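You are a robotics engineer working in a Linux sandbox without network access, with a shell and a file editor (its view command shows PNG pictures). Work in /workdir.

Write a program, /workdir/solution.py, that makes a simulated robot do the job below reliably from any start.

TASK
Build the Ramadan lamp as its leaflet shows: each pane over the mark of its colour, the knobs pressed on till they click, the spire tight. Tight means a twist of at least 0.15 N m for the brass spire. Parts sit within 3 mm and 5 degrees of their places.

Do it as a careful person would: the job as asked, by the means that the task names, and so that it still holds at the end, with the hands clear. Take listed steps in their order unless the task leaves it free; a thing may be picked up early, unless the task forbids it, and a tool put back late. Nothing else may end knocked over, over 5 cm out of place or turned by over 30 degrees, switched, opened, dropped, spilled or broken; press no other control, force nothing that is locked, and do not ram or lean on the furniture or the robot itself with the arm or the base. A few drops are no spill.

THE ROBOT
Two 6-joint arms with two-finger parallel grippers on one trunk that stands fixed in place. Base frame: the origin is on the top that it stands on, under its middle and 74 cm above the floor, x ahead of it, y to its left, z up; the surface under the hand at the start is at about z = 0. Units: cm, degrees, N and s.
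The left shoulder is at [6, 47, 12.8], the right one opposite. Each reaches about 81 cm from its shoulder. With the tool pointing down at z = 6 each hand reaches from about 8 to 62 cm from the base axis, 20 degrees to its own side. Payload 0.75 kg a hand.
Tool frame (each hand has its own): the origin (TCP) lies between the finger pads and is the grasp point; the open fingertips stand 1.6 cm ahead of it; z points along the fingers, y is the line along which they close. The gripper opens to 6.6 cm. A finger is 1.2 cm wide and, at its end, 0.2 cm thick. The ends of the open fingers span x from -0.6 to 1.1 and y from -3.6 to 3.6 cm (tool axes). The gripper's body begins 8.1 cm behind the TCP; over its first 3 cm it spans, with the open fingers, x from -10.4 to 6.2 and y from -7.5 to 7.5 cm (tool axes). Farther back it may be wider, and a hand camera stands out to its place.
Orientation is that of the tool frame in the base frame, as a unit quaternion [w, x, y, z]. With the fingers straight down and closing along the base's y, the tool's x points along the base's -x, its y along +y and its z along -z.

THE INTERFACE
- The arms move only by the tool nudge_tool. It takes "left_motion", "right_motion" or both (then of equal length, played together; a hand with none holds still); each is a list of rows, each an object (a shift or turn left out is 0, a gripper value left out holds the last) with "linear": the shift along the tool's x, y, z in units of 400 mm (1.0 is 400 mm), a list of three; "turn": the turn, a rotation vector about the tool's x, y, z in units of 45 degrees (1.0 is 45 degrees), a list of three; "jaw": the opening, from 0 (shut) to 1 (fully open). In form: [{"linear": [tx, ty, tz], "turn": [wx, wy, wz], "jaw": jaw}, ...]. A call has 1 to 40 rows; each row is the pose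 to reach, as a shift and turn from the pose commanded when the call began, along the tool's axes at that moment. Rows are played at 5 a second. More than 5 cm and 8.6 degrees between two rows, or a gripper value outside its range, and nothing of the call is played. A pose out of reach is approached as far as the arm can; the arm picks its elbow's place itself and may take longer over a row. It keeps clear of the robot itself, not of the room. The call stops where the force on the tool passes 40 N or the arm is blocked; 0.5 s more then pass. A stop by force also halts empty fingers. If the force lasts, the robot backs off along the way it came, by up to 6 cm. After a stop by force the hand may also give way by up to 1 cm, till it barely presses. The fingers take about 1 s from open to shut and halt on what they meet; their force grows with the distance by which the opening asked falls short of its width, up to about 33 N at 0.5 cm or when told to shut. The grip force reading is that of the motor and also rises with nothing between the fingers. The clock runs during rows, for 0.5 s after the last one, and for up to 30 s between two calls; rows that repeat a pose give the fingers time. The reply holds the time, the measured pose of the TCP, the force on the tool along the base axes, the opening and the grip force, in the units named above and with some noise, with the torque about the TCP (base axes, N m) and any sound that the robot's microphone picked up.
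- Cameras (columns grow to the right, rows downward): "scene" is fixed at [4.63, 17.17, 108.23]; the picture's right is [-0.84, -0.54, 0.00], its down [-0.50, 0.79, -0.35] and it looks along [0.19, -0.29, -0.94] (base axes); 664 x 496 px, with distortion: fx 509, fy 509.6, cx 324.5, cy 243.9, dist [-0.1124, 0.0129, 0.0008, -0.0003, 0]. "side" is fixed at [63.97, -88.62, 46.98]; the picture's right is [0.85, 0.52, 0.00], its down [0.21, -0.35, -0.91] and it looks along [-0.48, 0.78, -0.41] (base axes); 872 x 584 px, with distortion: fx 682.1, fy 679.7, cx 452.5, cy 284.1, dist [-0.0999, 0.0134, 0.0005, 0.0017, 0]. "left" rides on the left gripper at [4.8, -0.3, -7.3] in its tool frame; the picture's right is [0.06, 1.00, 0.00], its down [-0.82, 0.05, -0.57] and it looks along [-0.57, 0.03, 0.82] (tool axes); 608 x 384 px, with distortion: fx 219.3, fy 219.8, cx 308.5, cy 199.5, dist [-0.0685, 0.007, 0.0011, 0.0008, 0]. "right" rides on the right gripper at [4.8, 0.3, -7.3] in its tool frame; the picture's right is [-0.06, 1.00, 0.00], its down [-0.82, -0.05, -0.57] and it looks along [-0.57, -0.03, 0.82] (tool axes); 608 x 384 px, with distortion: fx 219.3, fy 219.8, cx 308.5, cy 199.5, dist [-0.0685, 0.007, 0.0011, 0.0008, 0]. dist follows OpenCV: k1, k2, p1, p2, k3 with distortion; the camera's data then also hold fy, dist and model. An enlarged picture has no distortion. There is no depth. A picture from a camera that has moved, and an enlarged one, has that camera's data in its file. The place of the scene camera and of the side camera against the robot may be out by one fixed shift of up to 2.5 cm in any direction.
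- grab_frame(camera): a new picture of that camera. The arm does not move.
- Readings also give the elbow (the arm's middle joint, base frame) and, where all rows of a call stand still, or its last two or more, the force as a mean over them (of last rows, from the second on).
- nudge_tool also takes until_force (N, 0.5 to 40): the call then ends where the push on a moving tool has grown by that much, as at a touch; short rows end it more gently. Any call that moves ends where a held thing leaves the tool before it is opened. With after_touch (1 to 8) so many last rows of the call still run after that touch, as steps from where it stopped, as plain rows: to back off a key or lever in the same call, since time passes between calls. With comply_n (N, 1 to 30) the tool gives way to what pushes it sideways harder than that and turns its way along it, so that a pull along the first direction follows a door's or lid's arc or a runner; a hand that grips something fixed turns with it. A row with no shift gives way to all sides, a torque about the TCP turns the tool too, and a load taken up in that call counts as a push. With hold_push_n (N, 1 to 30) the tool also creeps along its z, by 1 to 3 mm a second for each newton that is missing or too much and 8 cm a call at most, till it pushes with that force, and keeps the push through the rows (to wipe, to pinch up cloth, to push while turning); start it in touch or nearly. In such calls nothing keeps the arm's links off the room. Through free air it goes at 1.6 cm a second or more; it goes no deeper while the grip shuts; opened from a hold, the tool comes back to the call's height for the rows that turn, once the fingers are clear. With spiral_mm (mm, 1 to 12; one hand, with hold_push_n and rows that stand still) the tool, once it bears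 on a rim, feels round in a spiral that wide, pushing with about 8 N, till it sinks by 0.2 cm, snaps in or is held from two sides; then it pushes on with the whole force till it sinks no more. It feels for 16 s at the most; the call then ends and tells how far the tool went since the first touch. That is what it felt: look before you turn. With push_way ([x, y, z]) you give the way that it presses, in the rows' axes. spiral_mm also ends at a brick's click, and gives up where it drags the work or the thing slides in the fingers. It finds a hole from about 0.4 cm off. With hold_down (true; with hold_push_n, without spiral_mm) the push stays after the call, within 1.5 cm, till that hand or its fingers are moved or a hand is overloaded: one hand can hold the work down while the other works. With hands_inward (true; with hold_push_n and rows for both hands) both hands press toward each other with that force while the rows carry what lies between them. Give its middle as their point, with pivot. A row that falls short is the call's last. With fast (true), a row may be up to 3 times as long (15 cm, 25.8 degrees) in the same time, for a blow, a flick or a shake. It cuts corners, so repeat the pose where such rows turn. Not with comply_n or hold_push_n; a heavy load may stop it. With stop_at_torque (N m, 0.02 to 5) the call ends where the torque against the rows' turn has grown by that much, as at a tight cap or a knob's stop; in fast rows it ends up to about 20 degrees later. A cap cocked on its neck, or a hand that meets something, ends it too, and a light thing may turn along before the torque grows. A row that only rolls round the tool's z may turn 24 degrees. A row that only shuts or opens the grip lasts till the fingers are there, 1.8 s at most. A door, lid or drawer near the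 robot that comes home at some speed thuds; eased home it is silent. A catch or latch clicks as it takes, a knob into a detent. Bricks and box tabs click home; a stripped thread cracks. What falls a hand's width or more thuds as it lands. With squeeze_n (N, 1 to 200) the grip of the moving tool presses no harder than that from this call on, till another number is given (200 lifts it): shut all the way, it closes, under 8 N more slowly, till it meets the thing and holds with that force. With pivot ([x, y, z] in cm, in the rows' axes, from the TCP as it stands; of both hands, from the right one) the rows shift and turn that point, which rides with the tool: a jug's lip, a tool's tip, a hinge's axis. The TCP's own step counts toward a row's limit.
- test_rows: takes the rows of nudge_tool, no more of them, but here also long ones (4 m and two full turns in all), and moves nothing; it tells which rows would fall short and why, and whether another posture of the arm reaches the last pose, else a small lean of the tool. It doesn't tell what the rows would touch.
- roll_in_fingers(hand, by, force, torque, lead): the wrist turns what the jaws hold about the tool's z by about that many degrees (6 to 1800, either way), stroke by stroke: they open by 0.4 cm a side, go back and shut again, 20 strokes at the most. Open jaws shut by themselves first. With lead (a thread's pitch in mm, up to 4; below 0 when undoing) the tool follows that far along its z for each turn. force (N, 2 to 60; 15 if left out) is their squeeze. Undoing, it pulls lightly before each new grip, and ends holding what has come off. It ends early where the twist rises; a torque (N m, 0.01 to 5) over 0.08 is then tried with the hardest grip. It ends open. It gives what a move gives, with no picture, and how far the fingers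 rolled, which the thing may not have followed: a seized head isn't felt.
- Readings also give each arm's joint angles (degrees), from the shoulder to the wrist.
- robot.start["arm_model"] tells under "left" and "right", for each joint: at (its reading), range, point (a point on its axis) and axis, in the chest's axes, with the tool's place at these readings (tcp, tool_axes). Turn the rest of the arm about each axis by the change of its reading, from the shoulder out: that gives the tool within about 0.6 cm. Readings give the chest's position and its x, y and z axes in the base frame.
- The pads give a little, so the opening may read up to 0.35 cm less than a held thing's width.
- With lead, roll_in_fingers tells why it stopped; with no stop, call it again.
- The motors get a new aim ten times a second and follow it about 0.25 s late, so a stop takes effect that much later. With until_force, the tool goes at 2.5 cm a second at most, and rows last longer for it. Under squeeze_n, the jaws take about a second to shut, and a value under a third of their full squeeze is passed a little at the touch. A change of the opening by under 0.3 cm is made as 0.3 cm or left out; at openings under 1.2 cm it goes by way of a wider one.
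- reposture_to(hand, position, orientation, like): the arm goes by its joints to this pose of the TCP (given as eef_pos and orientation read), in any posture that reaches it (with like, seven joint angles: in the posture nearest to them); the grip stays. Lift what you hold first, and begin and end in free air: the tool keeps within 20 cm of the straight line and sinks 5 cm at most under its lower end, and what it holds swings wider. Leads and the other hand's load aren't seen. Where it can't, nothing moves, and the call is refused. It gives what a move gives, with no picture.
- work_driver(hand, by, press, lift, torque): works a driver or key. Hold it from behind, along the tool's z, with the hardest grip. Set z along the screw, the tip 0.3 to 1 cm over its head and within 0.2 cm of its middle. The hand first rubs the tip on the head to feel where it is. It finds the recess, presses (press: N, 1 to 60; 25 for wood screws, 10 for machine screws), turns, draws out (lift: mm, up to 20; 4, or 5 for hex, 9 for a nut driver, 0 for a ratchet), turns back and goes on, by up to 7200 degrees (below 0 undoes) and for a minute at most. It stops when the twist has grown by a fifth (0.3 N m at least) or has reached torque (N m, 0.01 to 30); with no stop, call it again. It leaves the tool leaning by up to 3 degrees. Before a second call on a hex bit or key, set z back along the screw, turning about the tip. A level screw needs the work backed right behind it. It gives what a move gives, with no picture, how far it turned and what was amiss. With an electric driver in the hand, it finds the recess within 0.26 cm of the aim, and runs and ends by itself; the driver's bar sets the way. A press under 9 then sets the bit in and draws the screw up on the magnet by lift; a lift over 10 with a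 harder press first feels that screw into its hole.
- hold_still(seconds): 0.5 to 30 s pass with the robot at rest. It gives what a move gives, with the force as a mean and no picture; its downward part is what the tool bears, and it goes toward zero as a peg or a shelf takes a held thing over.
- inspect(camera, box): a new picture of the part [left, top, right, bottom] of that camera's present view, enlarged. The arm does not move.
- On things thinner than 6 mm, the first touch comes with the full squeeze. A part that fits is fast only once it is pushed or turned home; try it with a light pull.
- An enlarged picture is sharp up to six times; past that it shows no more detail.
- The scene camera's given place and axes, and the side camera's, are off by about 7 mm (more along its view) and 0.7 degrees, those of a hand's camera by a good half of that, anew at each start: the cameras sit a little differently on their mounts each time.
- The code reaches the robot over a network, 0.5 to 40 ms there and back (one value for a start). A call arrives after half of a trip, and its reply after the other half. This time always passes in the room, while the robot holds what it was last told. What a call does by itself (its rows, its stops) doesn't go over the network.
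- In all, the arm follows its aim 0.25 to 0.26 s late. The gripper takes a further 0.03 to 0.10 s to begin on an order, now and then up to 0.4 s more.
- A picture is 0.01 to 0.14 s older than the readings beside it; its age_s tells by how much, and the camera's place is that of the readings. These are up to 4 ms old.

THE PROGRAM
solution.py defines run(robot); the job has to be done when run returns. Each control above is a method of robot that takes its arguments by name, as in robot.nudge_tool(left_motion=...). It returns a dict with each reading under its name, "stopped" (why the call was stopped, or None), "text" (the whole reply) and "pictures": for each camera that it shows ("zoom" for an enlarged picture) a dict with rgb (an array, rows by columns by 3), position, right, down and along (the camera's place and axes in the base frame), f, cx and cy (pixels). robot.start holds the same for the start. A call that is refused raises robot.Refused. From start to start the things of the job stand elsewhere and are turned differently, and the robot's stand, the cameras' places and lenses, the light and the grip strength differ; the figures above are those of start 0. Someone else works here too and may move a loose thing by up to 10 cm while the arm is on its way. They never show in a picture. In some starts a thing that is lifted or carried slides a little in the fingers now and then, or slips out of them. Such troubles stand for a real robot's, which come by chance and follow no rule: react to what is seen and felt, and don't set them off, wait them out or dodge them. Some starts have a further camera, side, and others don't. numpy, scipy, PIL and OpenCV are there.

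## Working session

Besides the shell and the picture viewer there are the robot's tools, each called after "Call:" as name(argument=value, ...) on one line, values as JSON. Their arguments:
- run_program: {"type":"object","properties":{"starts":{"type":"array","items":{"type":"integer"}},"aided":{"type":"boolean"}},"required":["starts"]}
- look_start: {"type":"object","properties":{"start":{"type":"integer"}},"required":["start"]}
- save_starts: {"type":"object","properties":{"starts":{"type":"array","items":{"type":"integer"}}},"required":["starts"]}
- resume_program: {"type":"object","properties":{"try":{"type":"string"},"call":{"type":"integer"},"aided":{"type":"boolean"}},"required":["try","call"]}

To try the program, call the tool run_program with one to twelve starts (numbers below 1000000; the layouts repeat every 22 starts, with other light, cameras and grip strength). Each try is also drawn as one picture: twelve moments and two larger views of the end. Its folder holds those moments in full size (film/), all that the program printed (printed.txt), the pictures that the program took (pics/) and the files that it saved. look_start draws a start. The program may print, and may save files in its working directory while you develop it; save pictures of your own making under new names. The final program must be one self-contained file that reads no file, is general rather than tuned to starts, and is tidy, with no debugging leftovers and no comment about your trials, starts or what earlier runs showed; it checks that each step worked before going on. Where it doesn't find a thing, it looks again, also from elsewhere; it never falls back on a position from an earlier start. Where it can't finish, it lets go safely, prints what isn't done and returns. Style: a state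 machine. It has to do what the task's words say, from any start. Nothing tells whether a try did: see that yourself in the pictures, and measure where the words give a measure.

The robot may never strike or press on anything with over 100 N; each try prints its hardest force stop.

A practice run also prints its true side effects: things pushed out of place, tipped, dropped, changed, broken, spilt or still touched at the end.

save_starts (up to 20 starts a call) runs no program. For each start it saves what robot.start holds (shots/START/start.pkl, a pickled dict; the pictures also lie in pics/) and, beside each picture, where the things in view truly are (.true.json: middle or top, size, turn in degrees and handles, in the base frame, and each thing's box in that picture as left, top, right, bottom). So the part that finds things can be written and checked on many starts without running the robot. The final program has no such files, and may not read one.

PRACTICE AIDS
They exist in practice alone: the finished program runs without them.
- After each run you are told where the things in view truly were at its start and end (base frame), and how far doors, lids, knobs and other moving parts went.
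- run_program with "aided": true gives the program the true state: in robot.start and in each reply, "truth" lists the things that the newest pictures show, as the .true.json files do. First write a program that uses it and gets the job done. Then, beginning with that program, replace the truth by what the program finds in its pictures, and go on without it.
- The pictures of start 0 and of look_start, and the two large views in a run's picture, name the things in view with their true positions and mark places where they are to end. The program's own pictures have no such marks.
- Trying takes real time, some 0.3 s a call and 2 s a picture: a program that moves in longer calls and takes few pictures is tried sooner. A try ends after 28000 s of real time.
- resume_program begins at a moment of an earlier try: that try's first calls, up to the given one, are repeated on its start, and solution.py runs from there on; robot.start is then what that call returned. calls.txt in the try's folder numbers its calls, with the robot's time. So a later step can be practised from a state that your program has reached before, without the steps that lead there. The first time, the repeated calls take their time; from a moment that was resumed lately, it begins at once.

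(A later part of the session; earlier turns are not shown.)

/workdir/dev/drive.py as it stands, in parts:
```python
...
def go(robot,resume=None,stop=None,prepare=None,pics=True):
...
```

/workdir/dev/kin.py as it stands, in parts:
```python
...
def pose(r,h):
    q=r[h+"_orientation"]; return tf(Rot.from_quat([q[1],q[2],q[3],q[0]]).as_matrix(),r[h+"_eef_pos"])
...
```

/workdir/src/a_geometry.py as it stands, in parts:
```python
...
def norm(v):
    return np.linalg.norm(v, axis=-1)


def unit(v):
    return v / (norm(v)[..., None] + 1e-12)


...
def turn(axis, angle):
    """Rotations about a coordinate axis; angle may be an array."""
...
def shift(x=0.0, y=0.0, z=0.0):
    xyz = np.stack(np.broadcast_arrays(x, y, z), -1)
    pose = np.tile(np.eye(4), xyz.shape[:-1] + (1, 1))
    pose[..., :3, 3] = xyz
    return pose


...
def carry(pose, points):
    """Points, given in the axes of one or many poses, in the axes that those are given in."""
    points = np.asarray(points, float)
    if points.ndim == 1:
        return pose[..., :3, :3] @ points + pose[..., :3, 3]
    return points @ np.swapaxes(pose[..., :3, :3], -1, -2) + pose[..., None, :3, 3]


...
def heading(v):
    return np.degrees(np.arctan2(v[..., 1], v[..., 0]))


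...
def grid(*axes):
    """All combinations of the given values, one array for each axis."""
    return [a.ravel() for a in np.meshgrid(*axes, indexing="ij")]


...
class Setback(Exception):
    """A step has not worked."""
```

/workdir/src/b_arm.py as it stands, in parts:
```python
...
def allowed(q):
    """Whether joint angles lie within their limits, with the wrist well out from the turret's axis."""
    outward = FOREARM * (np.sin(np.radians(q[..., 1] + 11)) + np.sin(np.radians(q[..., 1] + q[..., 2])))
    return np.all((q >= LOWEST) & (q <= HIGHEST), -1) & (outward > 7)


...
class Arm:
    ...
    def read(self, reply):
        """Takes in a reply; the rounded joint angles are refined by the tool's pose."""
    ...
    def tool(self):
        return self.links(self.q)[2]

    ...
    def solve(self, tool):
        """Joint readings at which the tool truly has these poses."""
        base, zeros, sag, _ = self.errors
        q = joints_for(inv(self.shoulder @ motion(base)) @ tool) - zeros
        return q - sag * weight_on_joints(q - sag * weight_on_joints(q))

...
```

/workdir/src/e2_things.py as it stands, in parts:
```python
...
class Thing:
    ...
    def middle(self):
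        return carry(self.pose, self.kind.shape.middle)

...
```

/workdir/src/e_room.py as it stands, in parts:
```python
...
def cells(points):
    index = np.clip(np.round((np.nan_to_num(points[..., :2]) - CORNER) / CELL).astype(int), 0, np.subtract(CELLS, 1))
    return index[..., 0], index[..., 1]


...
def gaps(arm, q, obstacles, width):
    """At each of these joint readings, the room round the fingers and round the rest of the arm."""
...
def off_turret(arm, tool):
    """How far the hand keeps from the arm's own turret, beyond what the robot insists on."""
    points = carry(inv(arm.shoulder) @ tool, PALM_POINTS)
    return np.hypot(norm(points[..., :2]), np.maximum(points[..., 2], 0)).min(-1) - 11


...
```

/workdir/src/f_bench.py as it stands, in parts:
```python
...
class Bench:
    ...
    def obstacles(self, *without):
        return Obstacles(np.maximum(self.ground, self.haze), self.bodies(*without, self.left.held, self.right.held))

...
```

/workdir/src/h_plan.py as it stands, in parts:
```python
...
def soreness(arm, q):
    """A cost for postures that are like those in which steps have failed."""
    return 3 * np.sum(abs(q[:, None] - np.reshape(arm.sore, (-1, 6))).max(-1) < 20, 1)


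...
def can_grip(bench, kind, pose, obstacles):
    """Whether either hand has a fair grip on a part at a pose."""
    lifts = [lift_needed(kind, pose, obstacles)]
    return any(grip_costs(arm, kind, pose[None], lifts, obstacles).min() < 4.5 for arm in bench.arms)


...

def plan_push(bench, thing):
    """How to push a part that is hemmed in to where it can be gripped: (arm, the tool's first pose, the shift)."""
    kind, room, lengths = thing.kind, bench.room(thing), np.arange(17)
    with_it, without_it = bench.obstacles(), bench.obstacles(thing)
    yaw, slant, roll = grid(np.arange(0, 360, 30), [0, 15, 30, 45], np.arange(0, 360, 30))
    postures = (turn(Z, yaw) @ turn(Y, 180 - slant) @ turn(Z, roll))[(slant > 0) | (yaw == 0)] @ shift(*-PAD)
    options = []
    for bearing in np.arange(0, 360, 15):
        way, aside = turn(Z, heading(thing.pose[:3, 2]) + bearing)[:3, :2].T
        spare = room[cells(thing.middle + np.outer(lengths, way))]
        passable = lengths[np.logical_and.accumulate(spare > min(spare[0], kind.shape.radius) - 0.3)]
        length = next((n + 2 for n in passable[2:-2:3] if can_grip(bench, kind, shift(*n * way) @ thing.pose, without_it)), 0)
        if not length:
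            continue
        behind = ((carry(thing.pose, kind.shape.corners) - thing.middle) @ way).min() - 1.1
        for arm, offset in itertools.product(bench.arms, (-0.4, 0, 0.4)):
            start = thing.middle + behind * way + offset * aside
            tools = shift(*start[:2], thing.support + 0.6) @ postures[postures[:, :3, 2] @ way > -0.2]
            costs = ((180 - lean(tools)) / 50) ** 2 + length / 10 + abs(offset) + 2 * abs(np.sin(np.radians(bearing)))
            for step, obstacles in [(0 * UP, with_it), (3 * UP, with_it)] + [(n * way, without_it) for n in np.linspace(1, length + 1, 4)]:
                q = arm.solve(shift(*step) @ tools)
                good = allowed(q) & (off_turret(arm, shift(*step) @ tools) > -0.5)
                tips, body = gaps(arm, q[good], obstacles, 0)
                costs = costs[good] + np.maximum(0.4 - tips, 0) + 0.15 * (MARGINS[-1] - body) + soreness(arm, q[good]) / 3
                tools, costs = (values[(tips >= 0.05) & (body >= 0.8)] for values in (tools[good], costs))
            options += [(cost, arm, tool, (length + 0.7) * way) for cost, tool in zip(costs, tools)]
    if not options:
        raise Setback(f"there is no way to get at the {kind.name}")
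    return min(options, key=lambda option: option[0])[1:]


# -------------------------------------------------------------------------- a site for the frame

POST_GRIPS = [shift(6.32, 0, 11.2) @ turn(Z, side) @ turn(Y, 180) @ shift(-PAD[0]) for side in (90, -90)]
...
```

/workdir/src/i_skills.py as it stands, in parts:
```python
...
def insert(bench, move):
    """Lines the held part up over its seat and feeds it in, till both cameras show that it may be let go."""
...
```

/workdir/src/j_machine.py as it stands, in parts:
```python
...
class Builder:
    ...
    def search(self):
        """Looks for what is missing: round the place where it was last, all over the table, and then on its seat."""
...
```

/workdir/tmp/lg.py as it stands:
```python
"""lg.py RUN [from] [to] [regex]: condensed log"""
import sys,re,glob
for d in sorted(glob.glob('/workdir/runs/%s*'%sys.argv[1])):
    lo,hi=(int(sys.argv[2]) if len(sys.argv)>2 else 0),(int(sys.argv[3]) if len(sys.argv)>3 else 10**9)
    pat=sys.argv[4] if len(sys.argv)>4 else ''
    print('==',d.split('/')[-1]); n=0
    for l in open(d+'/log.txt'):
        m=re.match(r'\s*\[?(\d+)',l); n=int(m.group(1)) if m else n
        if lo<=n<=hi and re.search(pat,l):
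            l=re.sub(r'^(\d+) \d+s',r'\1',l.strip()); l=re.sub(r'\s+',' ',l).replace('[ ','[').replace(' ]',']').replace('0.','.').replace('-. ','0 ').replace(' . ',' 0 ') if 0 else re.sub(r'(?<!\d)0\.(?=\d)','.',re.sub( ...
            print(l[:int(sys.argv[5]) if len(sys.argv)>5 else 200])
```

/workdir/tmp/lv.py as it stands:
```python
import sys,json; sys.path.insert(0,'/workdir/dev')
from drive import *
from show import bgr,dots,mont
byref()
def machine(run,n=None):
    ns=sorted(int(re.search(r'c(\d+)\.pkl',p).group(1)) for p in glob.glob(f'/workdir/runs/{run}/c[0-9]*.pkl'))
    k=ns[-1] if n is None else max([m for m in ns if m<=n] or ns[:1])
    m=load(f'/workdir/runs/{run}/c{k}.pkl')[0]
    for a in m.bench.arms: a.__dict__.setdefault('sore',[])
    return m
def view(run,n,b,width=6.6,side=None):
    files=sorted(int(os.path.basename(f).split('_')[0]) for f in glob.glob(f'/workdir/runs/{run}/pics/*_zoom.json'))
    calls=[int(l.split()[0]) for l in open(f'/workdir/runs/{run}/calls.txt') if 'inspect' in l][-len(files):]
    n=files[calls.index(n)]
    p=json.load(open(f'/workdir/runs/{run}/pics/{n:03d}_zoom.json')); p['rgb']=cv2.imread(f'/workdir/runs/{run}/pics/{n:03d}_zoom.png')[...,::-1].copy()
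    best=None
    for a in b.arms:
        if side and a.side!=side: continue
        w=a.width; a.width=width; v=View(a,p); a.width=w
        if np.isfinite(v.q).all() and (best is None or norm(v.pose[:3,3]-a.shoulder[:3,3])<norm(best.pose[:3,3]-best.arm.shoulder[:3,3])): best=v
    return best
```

```bash
cd /workdir/tmp; cat > ed1.py <<'E'
s=open('/workdir/src/h_plan.py').read()
i,j=s.index('def plan_push('),s.index('# -------------------------------------------------------------------------- a site')
s=s[:i]+'''def plan_push(bench, thing):
    """How to push a part that is hemmed in toward where it can be gripped: (arm, the tool's first pose, its stroke)."""
    kind, room, lengths = thing.kind, bench.room(thing), np.arange(17)
    with_it, without_it = bench.obstacles(), bench.obstacles(thing)
    aside, height, yaw, slant, roll = grid([-0.4, 0, 0.4], [0.6, 0.85], fan(90, 30), [0, 12, 24, 40], np.arange(0, 360, 30))
    postures = shift(0, aside, height) @ turn(Z, yaw) @ turn(Y, 180 - slant) @ turn(Z, roll - yaw) @ shift(*-PAD)
    postures, merits = (values[(slant > 0) | (yaw == 0)] for values in (postures, (slant / 50) ** 2 + abs(aside) + 2 * height))
    options = []
    for bearing in np.arange(0, 360, 15):
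        course = turn(Z, heading(thing.pose[:3, 2]) + bearing)
        way = course[:3, 0]
        spare = room[cells(thing.middle + np.outer(lengths, way))]
        passable = lengths[np.logical_and.accumulate(spare > min(spare[0], kind.shape.radius) - 0.3)]
        needed = next((n for n in passable[2:-2:3] if can_grip(bench, kind, shift(*n * way) @ thing.pose, without_it)), 0)
        behind = ((carry(thing.pose, kind.shape.corners) - thing.middle) @ way).min() - 1.0
        for arm in bench.arms if needed else ():
            tools = shift(*thing.middle[:2], thing.support) @ course @ shift(behind) @ postures
            costs = merits + needed / 5 + 2 * abs(np.sin(np.radians(bearing)))
            for ahead, above in [(0, 0), (0, 3)] + [(n, 0) for n in np.arange(1.5, needed + 3.5, 1.5)]:
                station = shift(*ahead * way + above * UP) @ tools
                q = arm.solve(station)
                good = allowed(q) & (off_turret(arm, station) > -0.5)
                tips, body = gaps(arm, q[good], without_it if ahead else with_it, 0)
                costs = costs[good] + np.maximum(0.4 - tips, 0) + 0.05 * (MARGINS[-1] - body) + soreness(arm, q[good]) / 5
                tools, costs = (values[(tips >= 0.05) & (body >= 0.8)] for values in (tools[good], costs))
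                if ahead > 2 and len(tools):
                    options.append((costs.min() + max(needed + 2 - ahead, 0), arm, tools[costs.argmin()], ahead * way))
    if not options:
        raise Setback(f"there is no way to get at the {kind.name}")
    return min(options, key=lambda option: option[0])[1:]


'''+s[j:]
open('/workdir/src/h_plan.py','w').write(s)
E
python3 ed1.py; cat > k2.py <<'E'
from lv import *
for s,xy in ((5,(8.7,1.5)),(1,(9.4,3.6))):
    b=machine('039_start%d'%s,1100).bench
    t=min(b.loose,key=lambda t:norm(t.middle[:2]-xy))
    for k in range(4):
        t0=time.time()
        try: a,tool,st=plan_push(b,t); print(a.side,tool[:3,2],tool[:3,0],carry(tool,PAD),st,a.solve(tool))
        except Setback as e: print(e); break
        t.pose=shift(*st-.6*unit(st))@t.pose
        print(time.time()-t0,t.middle,can_grip(b,knob,t.pose,b.obstacles(t)))
        if can_grip(b,knob,t.pose,b.obstacles(t)): break
print(__import__('resource').getrusage(0).ru_maxrss//1024)
E
python3 k2.py
```

```text
right [-0.4   0.05 -0.91] [ 0.57  0.8  -0.2 ] [8.28 3.57 0.85] [-0.6  -4.46  0.  ] [  76.77   37.57   77.14   27.68   68.25 -164.14]
5.0175557136535645 [ 7.86 -2.51  0.65] False
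left [-0.38  0.16 -0.91] [0.39 0.92 0.  ] [ 8.3  -0.43  0.6 ] [-1.73 -4.15  0.  ] [-78.85  41.2   70.39 -19.5   82.11  38.83]
3.4729764461517334 [ 6.36 -6.11  0.65] True
there is no way to get at the knob
154
```

```bash
cd /workdir; cat > solution.py <<'E'
import sys; sys.path.insert(0,'/workdir/dev')
from drive import *
def run(robot):
    real,count=j_machine.press,[0]
    def press(*a):
        count[0]+=1
        if count[0] not in (2,5): real(*a)
    j_machine.press=press
    go(robot,pics=1)
E
python3 -m pyflakes src/*.py 2>/dev/null | grep -v "import \*\|may be undefined" ; df -h /workdir | tail -1; du -sh runs
```

```text
/dev/vda        252G  4.5G   77G   6% /
2.9G	runs
```

Call:
run_program(starts=[1,3,4,5,7,9,10,11], aided=true)

```text
start 1: the program ran to its end; ended at 2630 s after 2333 calls; force stops 0; side effects: none; picture: runs/040_start1/film.png
truly, at the start (base frame, cm): six-sided frame middle [32.7, -1.4, 7.3], turned -89.0 degrees; battery candle middle [41.2, 12.9, 4.3], turned 76.0 degrees; red pane middle [32.1, 32.9, 5.7], turned -3.0 degrees; green pane middle [31.4, 20.4, 5.7], turned -3.0 degrees; red pane middle [31.9, 28.7, 5.7], turned -3.0 degrees; green pane middle [31.1, 16.2, 5.7], turned -3.0 degrees; red pane middle [31.6, 24.5, 5.7], turned -3.0 degrees; green pane middle [30.8, 12.0, 5.7], turned -3.0 degrees; six-sided collar middle [40.9, -22.3, 1.7], turned -89.0 degrees; brass dome middle [45.0, -42.1, 5.9], turned -14.0 degrees; large blue bead middle [40.4, 20.1, 1.1], turned 45.0 degrees; small white bead middle [22.6, 10.6, 0.8], turned 36.0 degrees; corner knob middle [9.4, 3.6, 0.6], turned 158.0 degrees; corner knob middle [18.7, -4.0, 0.6], turned -118.0 degrees; corner knob middle [29.2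, -13.2, 1.9], turned -73.0 degrees; corner knob middle [47.1, 4.3, 0.6], turned 125.0 degrees
truly, at the end (base frame, cm): six-sided frame middle [21.5, 5.4, 7.3], turned -112.0 degrees; battery candle middle [21.5, 5.4, 7.9], turned -67.0 degrees; red pane middle [25.8, 8.9, 8.1], turned -52.0 degrees; green pane middle [20.6, 11.0, 8.1], turned 8.0 degrees; red pane middle [16.2, 7.5, 8.1], turned -112.0 degrees; green pane middle [26.6, 3.4, 8.1], turned -112.0 degrees; red pane middle [22.2, -0.1, 8.1], turned -172.0 degrees; green pane middle [17.0, 1.9, 8.1], turned -52.0 degrees; six-sided collar middle [21.5, 5.4, 13.2], turned -113.0 degrees; brass dome middle [21.5, 5.4, 18.9], turned 66.0 degrees; large blue bead middle [21.4, 5.4, 21.3], turned -1.0 degrees; small white bead middle [21.4, 5.4, 23.2], turned -70.0 degrees; corner knob middle [23.9, 11.4, 14.9], turned -70.0 degrees; corner knob middle [25.4, 0.3, 14.9], turned -64.0 degrees; corner knob middle [27.9, 6.3, 14.9], turned -98.0 degrees; corner knob middle [19.0, -0.6, 14.9], turned -15.0 degrees
The lamp is built.

start 3: the program ran to its end; ended at 2699 s after 2633 calls; force stops 0; side effects: none; picture: runs/040_start3/film.png
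truly, at the start (base frame, cm): six-sided frame middle [19.8, 6.6, 7.3], turned -28.0 degrees; battery candle middle [9.6, 30.6, 4.3], turned 31.0 degrees; red pane middle [38.8, 37.1, 5.7], turned -7.0 degrees; green pane middle [37.3, 24.6, 5.7], turned -7.0 degrees; red pane middle [38.3, 33.0, 5.7], turned -7.0 degrees; green pane middle [36.7, 20.4, 5.7], turned -7.0 degrees; red pane middle [37.8, 28.8, 5.7], turned -7.0 degrees; green pane middle [36.2, 16.3, 5.7], turned -7.0 degrees; six-sided collar middle [41.5, -21.0, 1.7], turned -90.0 degrees; brass dome middle [46.2, -38.0, 5.9], turned -41.0 degrees; large blue bead middle [42.5, 0.9, 1.1], turned -37.0 degrees; small white bead middle [34.4, 1.8, 0.8], turned 53.0 degrees; corner knob middle [12.2, -12.8, 0.6], turned 0.0 degrees; corner knob middle [15.5, -31.4, 1.8], turned -86.0 degrees; corner knob middle [26.7, -33.6, 0.6], turned 17.0 degrees; corner knob middle [38.9, -6.6, 0.6], turned -49.0 degrees
truly, at the end (base frame, cm): six-sided frame middle [19.8, 6.7, 7.3], turned -28.0 degrees; battery candle middle [19.8, 6.7, 7.9], turned 1.0 degrees; red pane middle [25.4, 6.8, 8.1], turned -88.0 degrees; green pane middle [22.7, 1.9, 8.1], turned -148.0 degrees; red pane middle [17.1, 1.7, 8.1], turned -28.0 degrees; green pane middle [14.2, 6.5, 8.1], turned -88.0 degrees; red pane middle [16.8, 11.4, 8.1], turned -149.0 degrees; green pane middle [22.4, 11.6, 8.1], turned -28.0 degrees; six-sided collar middle [19.8, 6.7, 13.2], turned -89.0 degrees; brass dome middle [19.8, 6.7, 18.9], turned 30.0 degrees; large blue bead middle [19.7, 6.6, 21.3], turned -55.0 degrees; small white bead middle [19.8, 6.7, 23.2], turned 21.0 degrees; corner knob middle [14.1, 9.7, 14.9], turned 85.0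 degrees; corner knob middle [25.3, 10.1, 14.9], turned -55.0 degrees; corner knob middle [14.3, 3.3, 14.9], turned -54.0 degrees; corner knob middle [20.0, 0.2, 14.9], turned 4.0 degrees
The lamp is built.

start 4: the program ran to its end; ended at 2647 s after 2457 calls; force stops 0; side effects: none; picture: runs/040_start4/film.png
truly, at the start (base frame, cm): six-sided frame middle [16.7, -1.5, 7.3], turned 91.0 degrees; battery candle middle [36.0, 3.4, 4.3], turned -79.0 degrees; red pane middle [29.5, 39.3, 5.7], turned 0.0 degrees; green pane middle [29.5, 26.7, 5.7], turned 0.0 degrees; red pane middle [29.5, 35.1, 5.7], turned 0.0 degrees; green pane middle [29.4, 22.5, 5.7], turned 0.0 degrees; red pane middle [29.5, 30.9, 5.7], turned 0.0 degrees; green pane middle [29.4, 18.3, 5.7], turned 0.0 degrees; six-sided collar middle [36.5, -19.5, 1.7], turned -85.0 degrees; brass dome middle [30.8, -37.1, 5.9], turned -179.0 degrees; large blue bead middle [23.6, 10.9, 1.1], turned -1.0 degrees; small white bead middle [20.3, 48.5, 0.8], turned 144.0 degrees; corner knob middle [28.3, 5.7, 0.6], turned 29.0 degrees; corner knob middle [12.3, -31.7, 0.6], turned -119.0 degrees; corner knob middle [31.6, -2.1, 0.6], turned 93.0 degrees; corner knob middle [6.0, -9.0, 0.6], turned 154.0 degrees
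truly, at the end (base frame, cm): six-sided frame middle [16.0, 4.6, 7.3], turned 85.0 degrees; battery candle middle [15.9, 4.5, 7.9], turned -97.0 degrees; red pane middle [21.5, 4.2, 8.1], turned -95.0 degrees; green pane middle [18.3, -0.5, 8.1], turned 25.0 degrees; red pane middle [13.5, 9.6, 8.1], turned -155.0 degrees; green pane middle [10.4, 5.0, 8.1], turned -95.0 degrees; red pane middle [12.8, 0.0, 8.1], turned -34.0 degrees; green pane middle [19.2, 9.2, 8.1], turned -35.0 degrees; six-sided collar middle [16.0, 4.6, 13.2], turned 25.0 degrees; brass dome middle [16.0, 4.6, 18.9], turned -96.0 degrees; large blue bead middle [15.9, 4.6, 21.3], turned -17.0 degrees; small white bead middle [15.9, 4.5, 23.2], turned 133.0 degrees; corner knob middle [21.8, 7.3, 14.9], turned 8.0 degrees; corner knob middle [10.6, 8.3, 14.9], turned 158.0 degrees; corner knob middle [16.5, 11.0, 14.9], turned 133.0 degrees; corner knob middle [21.3, 0.9, 14.9], turned -22.0 degrees
The lamp is built.

start 5: the program ran to its end; ended at 2643 s after 2475 calls; force stops 0; side effects: none; picture: runs/040_start5/film.png
truly, at the start (base frame, cm): six-sided frame middle [27.4, 10.0, 7.3], turned 2.0 degrees; battery candle middle [26.8, 25.5, 4.3], turned -31.0 degrees; red pane middle [44.6, 47.1, 5.7], turned -12.0 degrees; green pane middle [41.8, 34.8, 5.7], turned -12.0 degrees; red pane middle [43.7, 43.0, 5.7], turned -12.0 degrees; green pane middle [40.9, 30.7, 5.7], turned -12.0 degrees; red pane middle [42.7, 38.9, 5.7], turned -12.0 degrees; green pane middle [40.0, 26.6, 5.7], turned -12.0 degrees; six-sided collar middle [38.3, -8.7, 1.7], turned -82.0 degrees; brass dome middle [45.8, -31.6, 5.9], turned -75.0 degrees; large blue bead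 middle [41.2, 13.8, 1.1], turned -19.0 degrees; small white bead middle [38.9, 54.7, 0.8], turned -160.0 degrees; corner knob middle [8.7, 1.5, 0.6], turned -173.0 degrees; corner knob middle [40.4, 18.7, 0.6], turned -136.0 degrees; corner knob middle [28.1, -23.3, 0.6], turned 49.0 degrees; corner knob middle [11.4, -23.3, 0.6], turned 121.0 degrees
truly, at the end (base frame, cm): six-sided frame middle [25.9, 7.8, 7.3], turned 14.0 degrees; battery candle middle [25.9, 7.8, 7.9], turned -59.0 degrees; red pane middle [29.9, 11.7, 8.1], turned -46.0 degrees; green pane middle [21.8, 4.0, 8.1], turned -46.0 degrees; red pane middle [20.5, 9.4, 8.1], turned -106.0 degrees; green pane middle [31.2, 6.3, 8.1], turned -106.0 degrees; red pane middle [27.2, 2.4, 8.1], turned -166.0 degrees; green pane middle [24.6, 13.2, 8.1], turned 14.0 degrees; six-sided collar middle [25.9, 7.8, 13.2], turned -106.0 degrees; brass dome middle [25.9, 7.8, 18.9], turned -47.0 degrees; large blue bead middle [25.8, 7.8, 21.3], turned -70.0 degrees; small white bead middle [25.8, 7.8, 23.2], turned 118.0 degrees; corner knob middle [27.7, 14.0, 14.9], turned -76.0 degrees; corner knob middle [32.2, 9.4, 14.9], turned 60.0 degrees; corner knob middle [24.1, 1.6, 14.9], turned -179.0 degrees; corner knob middle [30.4, 3.2, 14.9], turned -26.0 degrees
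The lamp is built.

start 7: the program ran to its end; ended at 2379 s after 2111 calls; force stops 0; side effects: none; picture: runs/040_start7/film.png
truly, at the start (base frame, cm): six-sided frame middle [31.4, 8.2, 7.3], turned -91.0 degrees; battery candle middle [13.7, 13.4, 4.3], turned -160.0 degrees; red pane middle [33.1, 44.7, 5.7], turned 12.0 degrees; green pane middle [35.9, 32.3, 5.7], turned 12.0 degrees; red pane middle [34.0, 40.6, 5.7], turned 12.0 degrees; green pane middle [36.8, 28.2, 5.7], turned 12.0 degrees; red pane middle [34.9, 36.4, 5.7], turned 12.0 degrees; green pane middle [37.7, 24.1, 5.7], turned 12.0 degrees; six-sided collar middle [40.1, -10.4, 1.7], turned -91.0 degrees; brass dome middle [42.7, -28.2, 5.9], turned 87.0 degrees; large blue bead middle [46.5, 19.7, 1.1], turned -2.0 degrees; small white bead middle [57.9, 41.9, 0.8], turned -6.0 degrees; corner knob middle [49.1, 4.2, 0.6], turned -89.0 degrees; corner knob middle [15.7, -35.2, 0.6], turned -130.0 degrees; corner knob middle [28.4, -36.8, 0.6], turned -67.0 degrees; corner knob middle [19.0, -13.2, 0.6], turned 72.0 degrees
truly, at the end (base frame, cm): six-sided frame middle [23.2, 6.1, 7.3], turned -108.0 degrees; battery candle middle [23.2, 6.2, 7.9], turned -169.0 degrees; red pane middle [24.2, 0.7, 8.1], turned -168.0 degrees; green pane middle [28.5, 4.4, 8.1], turned -108.0 degrees; red pane middle [17.8, 7.9, 8.1], turned -108.0 degrees; green pane middle [19.0, 2.5, 8.1], turned -48.0 degrees; red pane middle [27.4, 9.8, 8.1], turned -48.0 degrees; green pane middle [22.1, 11.6, 8.1], turned 12.0 degrees; six-sided collar middle [23.2, 6.1, 13.2], turned 12.0 degrees; brass dome middle [42.7, -28.2, 5.9], turned 87.0 degrees; large blue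 bead middle [46.5, 19.7, 1.1], turned -2.0 degrees; small white bead middle [57.9, 41.9, 0.8], turned -6.0 degrees; corner knob middle [49.1, 4.2, 0.6], turned -89.0 degrees; corner knob middle [16.9, 4.8, 14.9], turned -37.0 degrees; corner knob middle [27.5, 1.3, 14.9], turned -14.0 degrees; corner knob middle [18.9, 11.0, 14.9], turned -105.0 degrees
Not done: knob, dome, blue bead, white bead, spire (the fingers do not get down beside the knob).

start 9: the program ran to its end; ended at 2554 s after 2381 calls; force stops 0; side effects: none; picture: runs/040_start9/film.png
truly, at the start (base frame, cm): six-sided frame middle [32.9, 0.5, 7.3], turned -94.0 degrees; battery candle middle [35.1, 41.9, 4.3], turned -18.0 degrees; red pane middle [43.8, 37.3, 5.7], turned 13.0 degrees; green pane middle [46.7, 25.0, 5.7], turned 13.0 degrees; red pane middle [44.8, 33.2, 5.7], turned 13.0 degrees; green pane middle [47.6, 20.9, 5.7], turned 13.0 degrees; red pane middle [45.7, 29.1, 5.7], turned 13.0 degrees; green pane middle [48.6, 16.8, 5.7], turned 13.0 degrees; six-sided collar middle [41.1, -24.3, 1.7], turned -91.0 degrees; brass dome middle [39.4, -49.0, 5.9], turned -26.0 degrees; large blue bead middle [17.7, -4.8, 1.1], turned 50.0 degrees; small white bead middle [19.4, 38.0, 0.8], turned -175.0 degrees; corner knob middle [54.0, -30.5, 0.6], turned -151.0 degrees; corner knob middle [34.1, -11.9, 0.6], turned -170.0 degrees; corner knob middle [24.4, -35.4, 1.9], turned 85.0 degrees; corner knob middle [17.1, -15.0, 0.6], turned -24.0 degrees
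truly, at the end (base frame, cm): six-sided frame middle [20.4, 5.9, 7.3], turned -98.0 degrees; battery candle middle [20.4, 5.8, 7.9], turned -69.0 degrees; red pane middle [22.4, 0.6, 8.1], turned 22.0 degrees; green pane middle [25.9, 5.2, 8.1], turned -98.0 degrees; red pane middle [23.9, 10.2, 8.1], turned -38.0 degrees; green pane middle [16.9, 1.6, 8.1], turned -39.0 degrees; red pane middle [14.9, 6.7, 8.1], turned -98.0 degrees; green pane middle [18.4, 11.1, 8.1], turned -158.0 degrees; six-sided collar middle [20.4, 5.9, 13.2], turned -99.0 degrees; brass dome middle [20.4, 5.9, 18.9], turned 81.0 degrees; large blue bead middle [20.4, 5.9, 21.3], turned 38.0 degrees; small white bead middle [20.4, 5.9, 23.2], turned -113.0 degrees; corner knob middle [14.4, 3.6, 14.9], turned -22.0 degrees; corner knob middle [19.4, -0.5, 14.9], turned -3.0 degrees; corner knob middle [26.4, 8.3, 14.9], turned -65.0 degrees; corner knob middle [21.3, 12.3, 14.9], turned 60.0 degrees
The lamp is built.

start 10: the program ran to its end; ended at 2647 s after 2385 calls; force stops 0; side effects: none; picture: runs/040_start10/film.png
truly, at the start (base frame, cm): six-sided frame middle [29.8, 12.5, 7.3], turned 13.0 degrees; battery candle middle [24.4, 25.6, 4.3], turned 144.0 degrees; red pane middle [40.2, 47.1, 5.7], turned -9.0 degrees; green pane middle [38.3, 34.6, 5.7], turned -9.0 degrees; red pane middle [39.5, 42.9, 5.7], turned -9.0 degrees; green pane middle [37.6, 30.5, 5.7], turned -9.0 degrees; red pane middle [38.9, 38.8, 5.7], turned -9.0 degrees; green pane middle [37.0, 26.3, 5.7], turned -9.0 degrees; six-sided collar middle [42.3, -8.2, 1.7], turned -91.0 degrees; brass dome middle [36.0, -36.9, 5.9], turned -171.0 degrees; large blue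 bead middle [12.8, 30.3, 1.1], turned 160.0 degrees; small white bead middle [35.0, 57.5, 0.8], turned 7.0 degrees; corner knob middle [31.2, -17.7, 0.6], turned -168.0 degrees; corner knob middle [42.7, 6.4, 0.6], turned 139.0 degrees; corner knob middle [31.6, -4.7, 0.6], turned 14.0 degrees; corner knob middle [15.7, -8.5, 0.6], turned 61.0 degrees
truly, at the end (base frame, cm): six-sided frame middle [23.7, 8.2, 7.3], turned 22.0 degrees; battery candle middle [23.7, 8.2, 7.9], turned 131.0 degrees; red pane middle [18.2, 9.0, 8.1], turned -98.0 degrees; green pane middle [29.3, 7.5, 8.1], turned -98.0 degrees; red pane middle [25.7, 3.1, 8.1], turned 22.0 degrees; green pane middle [20.2, 3.8, 8.1], turned -38.0 degrees; red pane middle [27.1, 12.7, 8.1], turned -38.0 degrees; green pane middle [21.6, 13.5, 8.1], turned 21.0 degrees; six-sided collar middle [23.7, 8.3, 13.2], turned -159.0 degrees; brass dome middle [23.7, 8.2, 18.9], turned -100.0 degrees; large blue bead middle [23.7, 8.3, 21.3], turned 176.0 degrees; small white bead middle [23.7, 8.3, 23.2], turned -65.0 degrees; corner knob middle [28.7, 4.2, 14.9], turned -24.0 degrees; corner knob middle [22.7, 1.9, 14.9], turned -9.0 degrees; corner knob middle [17.7, 5.9, 14.9], turned -10.0 degrees; corner knob middle [18.6, 12.3, 14.9], turned 145.0 degrees
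The lamp is built.

start 11: the program ran to its end; ended at 2652 s after 2331 calls; force stops 0; side effects: none; picture: runs/040_start11/film.png
truly, at the start (base frame, cm): six-sided frame middle [28.0, 5.3, 7.3], turned -90.0 degrees; battery candle middle [20.3, 31.7, 4.3], turned 116.0 degrees; red pane middle [40.1, 42.9, 5.7], turned -7.0 degrees; green pane middle [38.6, 30.4, 5.7], turned -7.0 degrees; red pane middle [39.6, 38.7, 5.7], turned -7.0 degrees; green pane middle [38.2, 26.2, 5.7], turned -7.0 degrees; red pane middle [39.1, 34.5, 5.7], turned -7.0 degrees; green pane middle [37.7, 22.0, 5.7], turned -7.0 degrees; six-sided collar middle [33.6, -20.0, 1.7], turned -89.0 degrees; brass dome middle [30.5, -44.5, 5.9], turned 51.0 degrees; large blue bead middle [40.2, 7.7, 1.1], turned -50.0 degrees; small white bead middle [11.0, 20.2, 0.8], turned -69.0 degrees; corner knob middle [12.2, 6.1, 0.6], turned -66.0 degrees; corner knob middle [5.8, -8.4, 0.6], turned -76.0 degrees; corner knob middle [15.0, -0.4, 0.6], turned -80.0 degrees; corner knob middle [43.9, -2.0, 0.6], turned 94.0 degrees
truly, at the end (base frame, cm): six-sided frame middle [24.4, 7.1, 7.3], turned -88.0 degrees; battery candle middle [24.4, 7.1, 7.9], turned 95.0 degrees; red pane middle [27.4, 2.4, 8.1], turned 32.0 degrees; green pane middle [21.7, 2.2, 8.1], turned -28.0 degrees; red pane middle [27.0, 12.0, 8.1], turned -28.0 degrees; green pane middle [21.4, 11.9, 8.1], turned -148.0 degrees; red pane middle [18.8, 7.0, 8.1], turned -88.0 degrees; green pane middle [30.0, 7.4, 8.1], turned -88.0 degrees; six-sided collar middle [24.4, 7.1, 13.2], turned -148.0 degrees; brass dome middle [24.4, 7.1, 18.9], turned 90.0 degrees; large blue bead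 middle [24.4, 7.1, 21.3], turned 6.0 degrees; small white bead middle [24.4, 7.1, 23.2], turned -46.0 degrees; corner knob middle [30.1, 4.1, 14.9], turned 13.0 degrees; corner knob middle [18.7, 10.2, 14.9], turned -158.0 degrees; corner knob middle [18.9, 3.7, 14.9], turned -47.0 degrees; corner knob middle [24.6, 0.7, 14.9], turned -16.0 degrees
The lamp is built.
```

```bash
cd /workdir
cd tmp; python3 lg.py 040 0 3000 'SETBACK|pushed|push |pop|crack|thud|END' 100 | sed 's/SETBACK //' | awk '/==/{printf "\n%s: ", $2;next}{printf "%s | ", $0}' | cut -c1-1500
```

```text
040_start1: 253 the knob is not where it was | 345 the left arm was stopped: stopped in row 5 (left hand): the held thing left the tool; th | 352 the frame is not where it was | 1359 the knob is not home | 1393 the knob is not home | 1562 no room for the hand to come in | 1629 the knob is not home | 1663 the knob is not home | 1688 no room for the hand to come in | 1692 no room for the hand to come in | 1696 no room for the hand to come in | 1700 no room for the hand to come in | 1704 no room for the hand to come in | 1708 no room for the hand to come in | 1713 no room for the hand to come in | 1792 the knob is not home | END cpu 243 MB 355 | 
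040_start10: 180 the frame is not where it was | 1284 the knob is not home | 1557 the knob is not home | 1591 the knob is not home | 1623 the knob is not home | 1654 the knob is not home | END cpu 230 MB 382 | 
040_start11: 77 the pictures of the frame do not agree | 210 the frame is not where it was | 1211 the knob is not home | 1247 the knob is not home | 1282 the knob is not home | 1672 the knob is not home | END cpu 237 MB 395 | 
040_start3: 962 the green pane does not go in | 1423 the knob is not home | 1460 the knob is not home | 1493 the knob is not home | 1527 the knob is not home | 1864 the knob is not home | 2007 the knob is not home | END cpu 244 MB 381 | 
040_start4: 1063 the knob is not home | 1202 the knob is not home | 1541 the knob is not home | 1577 the knob is not home | 1864 the dome does not go in | END cpu 240 MB 360 | 
040_start5: 155 push right 24 [-1.76 -13.38 0.] | 183 pushed 11.26 [3.1 11.3 5.1] | 1407 the knob is not home | 1494 the right arm was stopped: out of reach | 1679 the knob is not home | 1711 push right 40 [.69 7.47 0.] | 1742 pushed -.03 [-1.1 -6.3 1.9] | 1749 push left 0 [.9 7.45 0.] | 1790 pushed -.06 [-.6 -6.3 .7] | END cpu 241 MB 354 | 
040_start7: 1034 the knob is not to be made out in the fingers | 1110 the fingers do not get down beside the knob | 1217 the knob is not home | 1250 the knob is not home | 1346 the knob is not home | 1463 the knob is not to be made out in the fingers | 1626 the knob is not home | 1679 the fingers do not get down beside the knob | 1712 the fingers do not get down beside the knob | 1736 the fingers do not get down beside the knob | 1759 the fingers do not get down beside the knob | 1781 the fingers do not get down beside the knob | 1806 the fingers do not get down beside the knob | 1836 the fingers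 do not get down beside the knob | 1859 the fingers do not get down beside the knob | 1885 the fingers do not get down beside the knob | 1917 the fingers do not get down beside the knob | 1944 the fingers do not get down beside the knob | 1969 the fingers do not get down beside the knob | 1992 the fingers do not get down beside the knob | 2023 the fingers do not get down beside the knob | 2053 the fingers do not get down beside the knob | 2081 the fingers do not get down beside the knob | 2109 the fingers do not get down beside the knob | END cpu 295 MB 354 | 
040_start9: 1240 the knob is not home | 1403 the knob is not home | 1439 the knob is not home | 1535 the knob is not home | 1569 the knob is not home | 1600 the knob is not home | 1673 the knob is not home | 1793 the right arm was stopped: stopped in row 1 (right hand): the held thing left the tool; | END cpu 223 MB 351 | 
```

```bash
cd /workdir/tmp; python3 lg.py 040_start7 1500 1760 'locate|move|at grip|SETBACK' 130 | head -30; python3 lg.py 040 0 3000 'on tip' 100 | awk '/==/{printf "\n%s: ", $2;next}{printf "%s | ", $0}'; python3 lg.py 040 0 3000 'stroke' 100 | awk '/==/{printf "\n%s: ", $2;next}{printf "%s %s | ", substr($3,1,1),$4}'
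```

```text
== 040_start7
1522 locate knob .89 .73 [15.63 -35.1 .64] 90
1522 move right 15 0 [12.6 -16.56 .65]
1528 locate knob .88 .79 [15.62 -35.17 .64] 91
1537 at grip -.04 [-.08 -.11 -.03] [.7 -.6 1.6]
1560 locate knob .88 .78 [13.18 -17.58 .64] 90
1560 move right 45 45 seat
1565 locate knob .82 .78 [13.14 -17.52 .64] 90
1576 at grip .01 [-0. .06 .03] [-.1 -4. 6.6]
1626 SETBACK the knob is not home
1656 locate knob .92 .84 [48.87 4.34 .65] 90
1656 move left 15 15 [9.6 21.16 .65]
1663 locate knob .93 .8 [48.81 4.3 .66] 90
1679 at grip .35 [.09 -.13 .36] [6.1 -7.8 5.2]
1679 SETBACK the fingers do not get down beside the knob
1684 locate knob .93 .8 [48.85 4.33 .65] 89
1684 move left 16 15 [10.8 23.24 .65]
1689 locate knob .89 .82 [49.05 4.29 .69] 91
1712 at grip .32 [-.08 .17 .34] [-3.7 6.1 3.2]
1712 SETBACK the fingers do not get down beside the knob
1718 locate knob .9 .71 [48.94 4.31 .65] 89
1718 move left 16 15 [9.6 21.16 .65]
1723 locate knob .93 .82 [48.8 4.28 .67] 89
1736 at grip .35 [.07 .01 .36] [1.1 -1.3 5.1]
1736 SETBACK the fingers do not get down beside the knob
1741 locate knob .93 .77 [48.83 4.26 .66] 89
1741 move left 31 30 [12.6 -16.16 .65]
1746 locate knob .83 .84 [49.12 4.3 .69] 91
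1759 at grip .4 [-.01 -.15 .42] [6.3 -8.4 4.3]
1759 SETBACK the fingers do not get down beside the knob

040_start1: 1375 on tip .0 [-.07 -.01 0.] [-.8 -1.9 6.7] | 1407 on tip -.05 [.01 .02 -.05] [-.1 -.2 8.7] | 1643 on tip .08 [.04 -.12 .08] [-3. 2.5 6.8] | 1677 on tip .14 [.02 -.08 .14] [-.4 .5 7.9] | 1809 on tip -.07 [-.01 .05 -.07] [-.5 .7 11.] | 
040_start10: 1300 on tip .08 [.02 -.12 .08] [-1.2 .2 9.5] | 1572 on tip .1 [.02 -.06 .1] [-1.8 1.9 7.5] | 1605 on tip .13 [.06 -.1 .13] [3.6 .6 11.4] | 1636 on tip .11 [.05 -.1 .11] [1.8 -1. 9.7] | 1672 on tip .11 [-.03 .03 .11] [.8 .8 2.6] | 
040_start11: 1228 on tip .09 [.17 -.13 .09] [-.4 -4.2 9.3] | 1263 on tip -.01 [.03 .08 -.01] [5.1 4.1 11.2] | 1300 on tip -.04 [-.02 .15 -.04] [4.6 3.4 5.5] | 1691 on tip .06 [.02 -.06 .06] [-.5 2.1 8.5] | 
040_start3: 1440 on tip .05 [.04 -.03 .05] [.8 -.6 7.4] | 1474 on tip .07 [-.03 .13 .07] [-.8 .6 9.9] | 1507 on tip .04 [.06 -.05 .04] [-2.8 3.2 5.6] | 1542 on tip .09 [.02 .09 .09] [-.5 -3. 7.7] | 1880 on tip .03 [0. -.05 .03] [2.8 -2.7 8.2] | 2024 on tip .07 [-.03 -.07 .07] [-.6 -1.3 9.2] | 
040_start4: 1077 on tip .14 [.04 -.08 .14] [-1. 1.2 8.5] | 1216 on tip .17 [0. -.11 .17] [-.5 2.1 9.3] | 1557 on tip .17 [.01 -.11 .17] [1.5 3.3 4.7] | 1593 on tip .17 [-.06 -.05 .17] [0. .4 7.5] | 
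040_start5: 1423 on tip .08 [.13 -.12 .08] [.5 -.9 6.9] | 1696 on tip .06 [-.03 -.12 .06] [-.4 .3 9.6] | 
040_start7: 1231 on tip .08 [.05 -.11 .08] [1.6 .1 8.9] | 1265 on tip .05 [.03 .14 .05] [2.6 2.6 8.4] | 1362 on tip .16 [.04 -.12 .16] [4.4 -3.8 10.7] | 1643 on tip -.02 [-0. .03 -.02] [-1.2 -1.7 5.3] | 
040_start9: 1256 on tip .06 [.1 .09 .06] [1.1 2.4 7.4] | 1419 on tip .11 [.02 -.05 .11] [-.1 2. 8.5] | 1453 on tip .11 [.07 .02 .11] [1.7 1.1 6.7] | 1551 on tip .12 [.03 -.09 .12] [-.3 1.5 8.8] | 1581 on tip .1 [.09 -.07 .1] [-1.4 .1 7.5] | 1687 on tip .07 [-.01 -.07 .07] [-3.6 1.3 10.2] | 
040_start1: F 297 | F 298 | F 298 | F 298 | T 257 | T 24 | 
040_start10: F 300 | F 299 | F 299 | F 299 | F 296 | T 37 | T 49 | 
040_start11: F 299 | F 299 | F 298 | F 298 | T 256 | T 24 | 
040_start3: F 298 | F 298 | F 298 | F 297 | F 297 | T 37 | T 37 | 
040_start4: F 299 | F 298 | F 299 | F 299 | T 258 | T 23 | 
040_start5: F 298 | F 298 | F 298 | F 298 | T 270 | T 36 | 
040_start7: 
040_start9: F 298 | F 298 | F 297 | F 299 | T 284 | T 49 | 
```

```bash
cd /workdir/tmp; cat > pr.py <<'E'
import re,glob,sys
for d in sorted(glob.glob('/workdir/runs/%s*'%sys.argv[1])):
    L=open(d+'/log.txt').read().split('\n'); cur=None; mv=''
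    for l in L:
        m=re.search(r' move (\w+) (\d+) (\d+) seat',l)
        if m: mv=m.group(1)[0]+' '+m.group(3)
        if 'state press_home' in l: mv='tip'
        m=re.match(r'(\d+) \d+s press (\S+) \[(.*)\] (\S+)',l)
        if m:
            if cur is None: cur=[m.group(1),mv,[],'']
            f=m.group(3).split(); cur[2].append('%.0f/%d'%(float(f[2]),100*(0.8-float(m.group(2))))+('w%.1f'%float(m.group(4)) if mv=='tip' and float(m.group(4))>.05 else ''))
        elif 'heard' in l and cur: cur[3]+=l.split(':')[1]
        elif 'state' in l and cur:
            if mv=='tip' or not cur[3]: print(d.split('start')[1],cur[0],cur[1],' '.join(cur[2]),cur[3] or '--NONE--')
            else: print(d.split('start')[1],cur[1],cur[2][-1],cur[3],end=' ; ')
            cur=None
E
python3 pr.py 040 | cut -c1-220
```

```text
1 r 60 20/27  snap ; 1 1376 tip 9/1 13/6 16/11 18/11 24/11 29/12 34/13 --NONE--
1 1408 tip 12/1 16/7 19/7 21/7 26/7 31/9  snap
1 r 75 19/27  snap ; 1 l 45 22/36  snap ; 1 1644 tip 8/2 14/8 17/8 22/8 24/8 29/8 31/9 34/9 --NONE--
1 1678 tip 12/3 15/13  snap
1 1776 r 75 7/0 10/1 14/4 16/12 18/26 20/36 25/49 28/48 --NONE--
1 1810 tip 11/0 15/2 16/4 22/11  snap
10 r 60 15/13  snap ; 10 1301 tip 12/2 13/3 18/8 22/8 24/8 28/11  snap
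10 r 45 15/14  snap ; 10 l 75 13/13  snap ; 10 1573 tip 10/1 14/6 18/7 22/8 25/9 30/9 34/9 --NONE--
10 1606 tip 13/5 17/9 20/10 24/11 28/11 32/12 36/12 --NONE--
10 1637 tip 13/1 15/3 19/8 23/10 27/9 30/10 36/10 --NONE--
10 1673 tip 7/1 15/3 15/5 17/7 24/11 25/12 31/12 36/15  snap
10 l 60 14/11  snap ; 11 r 60 18/12  snap ; 11 1229 tip 12/4 16/8 19/8 23/10 27/11 32/12 34/12 --NONE--
11 1264 tip 12/0 15/6 20/6 22/6 26/6 33/5 37/5 --NONE--
11 1301 tip 8/0 10/0 12/1 15/-1 17/9  snap
11 r 45 16/13  snap ; 11 r 60 21/7  snap ; 11 1692 tip 13/1 18/3 17/4 23/11  snap
11 l 60 13/10  snap ; 3 r 60 22/25  snap ; 3 1441 tip 13/1 17/5 19/11 21/12 28/12 32/12 32/13 38/13 --NONE--
3 1475 tip 11/0 14/0 17/1 21/6 25/6 30/5 34/7 --NONE--
3 1508 tip 8/0 12/1 15/7 20/10 24/10 27/10 29/10 34/11 --NONE--
3 1543 tip 11/2 14/5 17/6 21/11  snap
3 l 60 20/30  snap ; 3 r 60 22/20  snap ; 3 1881 tip 10/2 12/13  snap
3 1991 l 60 6/1 9/1 13/2 17/4 18/19 21/31 27/32 29/32 --NONE--
3 2025 tip 14/2 17/5 22/8 24/7 29/8 31/9 37/12  snap
4 1047 l 75 6/1 9/2 12/2 17/4 19/30 21/33 25/34 30/36 --NONE--
4 1078 tip 14/0 16/1 19/3 22/11  snap
4 1217 tip 13/11 --NONE--
4 r 60 16/7  snap ; 4 r 45 20/16  snap ; 4 1558 tip 8/2 10/11 15/10 20/9 22/9 28/9 32/9 34/10 --NONE--
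4 1594 tip 9/1 14/4 19/11  snap
4 r 45 10/13  snap ; 5 r 45 13/10  snap ; 5 1424 tip 10/3 12/3 16/4 19/9  snap
5 r 45 17/12  snap ; 5 l 45 16/12  snap ; 5 1697 tip 12/1 14/2 17/6 22/9 26/10 27/12  snap
5 l 60 18/16  snap ; 7 r 60 20/16  snap ; 7 1232 tip 12/2 14/6 18/9 23/10 26/10 30/11 36/10 --NONE--
7 1266 tip 10/1 15/3 17/4 24/12  snap
7 1331 r 75 8/0 12/2 15/3 16/33 22/33 24/33 28/33 --NONE--
7 1363 tip 13/1 17/4 18/9 25/12 24/12 28/12 32/12 37/12  snap
7 r 45 17/16  snap ; 7 1644 tip 9/0 13/2 17/5 16/14  snap
9 r 60 19/21  snap ; 9 1257 tip 11/0 13/-1 16/9  snap
9 r 60 17/71  snap ; 9 1388 r 45 9/0 11/0 15/1 18/2 20/9 22/35 28/35 --NONE--
9 1420 tip 12/0 15/2 20/7 22/8 26/8 30/8 33/8 --NONE--
9 1454 tip 12/1 14/1 18/2 19/3 25/11  snap
9 1552 tip 12/1 15/6 17/7 23/10 26/10 30/10 34/10 --NONE--
9 1582 tip 12/1 15/2 17/7 22/9 25/9 29/9 32/9 36/10 --NONE--
9 1660 tip 10/1w1.2 12/2w1.2 17/1w1.2 17/15w1.2 18/53w1.1 --NONE--
9 1688 tip 13/1 17/2 23/10  snap
9 r 45 16/12  snap ; 
```

```bash
cd /workdir/tmp; python3 lg.py 040_start1 1556 1568 '' 100;python3 lg.py 040_start1 1680 1720 'move|SETB' 100 | head -8; python3 lg.py 040_start1 330 362 '' 130; python3 lg.py 040_start7 1005 1036 '' 150; python3 lg.py 040_start5 125 200 'locate|move|push| T ' 150;  python3 lg.py 040_start5 1488 1496 '' 200
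```

```text
== 040_start1
1557 state check
1557 state tick_off
1557 state choose
1557 state fetch
1561 locate knob .89 .58 [14.02 -12.06 .64] 90
1561 move left 30 60 seat
1562 SETBACK no room for the hand to come in
1562 state recover
1562 state choose
1562 state fetch
1565 locate knob .89 .65 [3.97 -13.62 .64] 90
1565 move right 45 45 seat
== 040_start10
1557 sight knob [.02 .01 .16 .88 -.02 1.52] base [-.02 .06 .07] [.01 .03 .04] .80/148 .79/185 .50/7 
1557 seated [.02 -.05 .1 1.37 -.03 1.34] .79
1557 SETBACK the knob is not home
1557 state press_home
== 040_start11
[1559] T corner knob [30.1 4.1 14.9] 13.0 0
1559 locate knob .89 .63 [13.8 -27.72 .65] 89
1559 move right 1 0 [28.2 -10.04 .65]
1563 locate knob .9 .71 [13.8 -27.64 .63] 89
== 040_start1
1686 move left 31 60 seat
1688 SETBACK no room for the hand to come in
1691 move left 29 60 seat
1692 SETBACK no room for the hand to come in
1695 move left 30 60 seat
1696 SETBACK no room for the hand to come in
1699 move left 30 60 seat
== 040_start1
339 post 1.46
340 pull [1.37 -.19 -.07] [10.4 -16.1 .2] 1.46
341 pull [1.06 .72 -.1] [10.7 -11.1 -1.8] 1.39
342 pull [1.09 .69 -.11] [14.8 -9.8 -.9] 1.36
343 pull [.28 .31 -.19] [13.8 -8. -2.4] 1.43
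[344] stopped in row 5 (left hand): the held thing left the tool; the commanded pose is now the measured one stopped in row 5 (lef
345 SETBACK the left arm was stopped: stopped in row 5 (left hand): the held thing left the tool; the commanded pose is now the me
345 state recover
346 state choose
346 state pull
[352] T six-sided frame [24.1 2.8 7.3] -87.0 0
352 before pull .21
352 SETBACK the frame is not where it was
352 state recover
352 state find_lamp
356 lamp [19.35 1.15 .03 -.03 .05 33.83] .25
== 040_start10
331 sight red pane [-.07 -.01 .15 .5 -2.17 -.99] base [-.04 .03 -.03] [.02 -.04 .03] .70/97 .68/23 .69/547 .76/967 .87/797 .87/148
331 off [.46 -.05 -.15 -.58 -2.61 .6]
361 drawn -.11 [.7 .6 -3.]
== 040_start11
330 locate red pane .81 .0 [39. 35.04 5.7] 0
345 at grip .01 [-.04 -.04 .01] [-3.5 .6 -.3]
346 width .17
348 state deliver
[351] T held red pane off [-.33 -.31 -0.] tilt 1
352 sight red pane [-.06 -.13 .52 .19 2.79 -.43] base [-.02 -.03 .01] [0. -0. -0.] .88/90 .85/1022 .84/1032
360 sight red pane [-.03 -.08 -.01 .23 .4 -.46] base [-.02 -.02 .02] [.13 -.07 -.08] .80/107 .68/210 .87/969 .84/1023 .76/192 .77/
360 off [.06 .07 11.74 .05 .4 .4]
== 040_start7
1010 home .89 [.17 -0. .92] [2.7 1.1 5.9]
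1016 sight knob [-.04 -.05 .02 -.01 -.09 .05] base [-.24 .02 .1] [0. -.01 -.04] .74/119 .44/148 .39/219 .46/93 .59/202 .72/580
1016 off [-.02 -.27 .92 .51 -.35 -.7]
1019 drawn -.01 [-.3 -.6 -4.]
1021 over [.13 -.01 .95] [8.1 11.4 -2.2]
1028 home 1.02 [.13 .02 .92] [4.5 2.1 6.9]
1034 sight knob [-.01 .03 .04 .02 .25 -.18] base [-.27 .22 -.01] [0. -.16 -.12] .69/144 .41/145 .51/225 .57/91 .63/200 .69/573
1034 SETBACK the knob is not to be made out in the fingers
1034 state recover
1034 state choose
1034 state reconsider
1034 move on True
1034 state deliver
== 040_start5
[152] T six-sided frame [26.5 8.7 7.3] 9.0 0
155 locate knob .9 .82 [8.38 1.34 .65] 90
155 push right 24 [-1.76 -13.38 0.]
183 pushed 11.26 [3.1 11.3 5.1]
[193] T corner knob [8.5 .5 .6] -171.0 90
== 040_start5
1489 sight knob [-.03 -.02 .11 .69 2.62 1.07] base [.03 .03 -.06] [-.14 -.02 .12] .67/127 .83/150 .59/14 .62/26 .95/113 .88/659
1489 off [-.05 .01 .06 -.97 3.34 -.68]
1489 state fasten
1490 press .79 [-1.4 -3.4 6.8] 1.15
1491 press .77 [-.4 1.6 12.1] 1.15
[1492] None heard: snap
1492 press .68 [.8 2. 17.1] 1.15
[1494] None right hand out of reach, approached as far as the arm can: row 1 (row 1: the arm can't take that pose from this posture; short by .0 cm and 3.0 degrees)
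1494 SETBACK the right arm was stopped: out of reach
1494 state recover
1494 state choose
1494 state check
1494 state tick_off
1494 state choose
1494 state fetch
```

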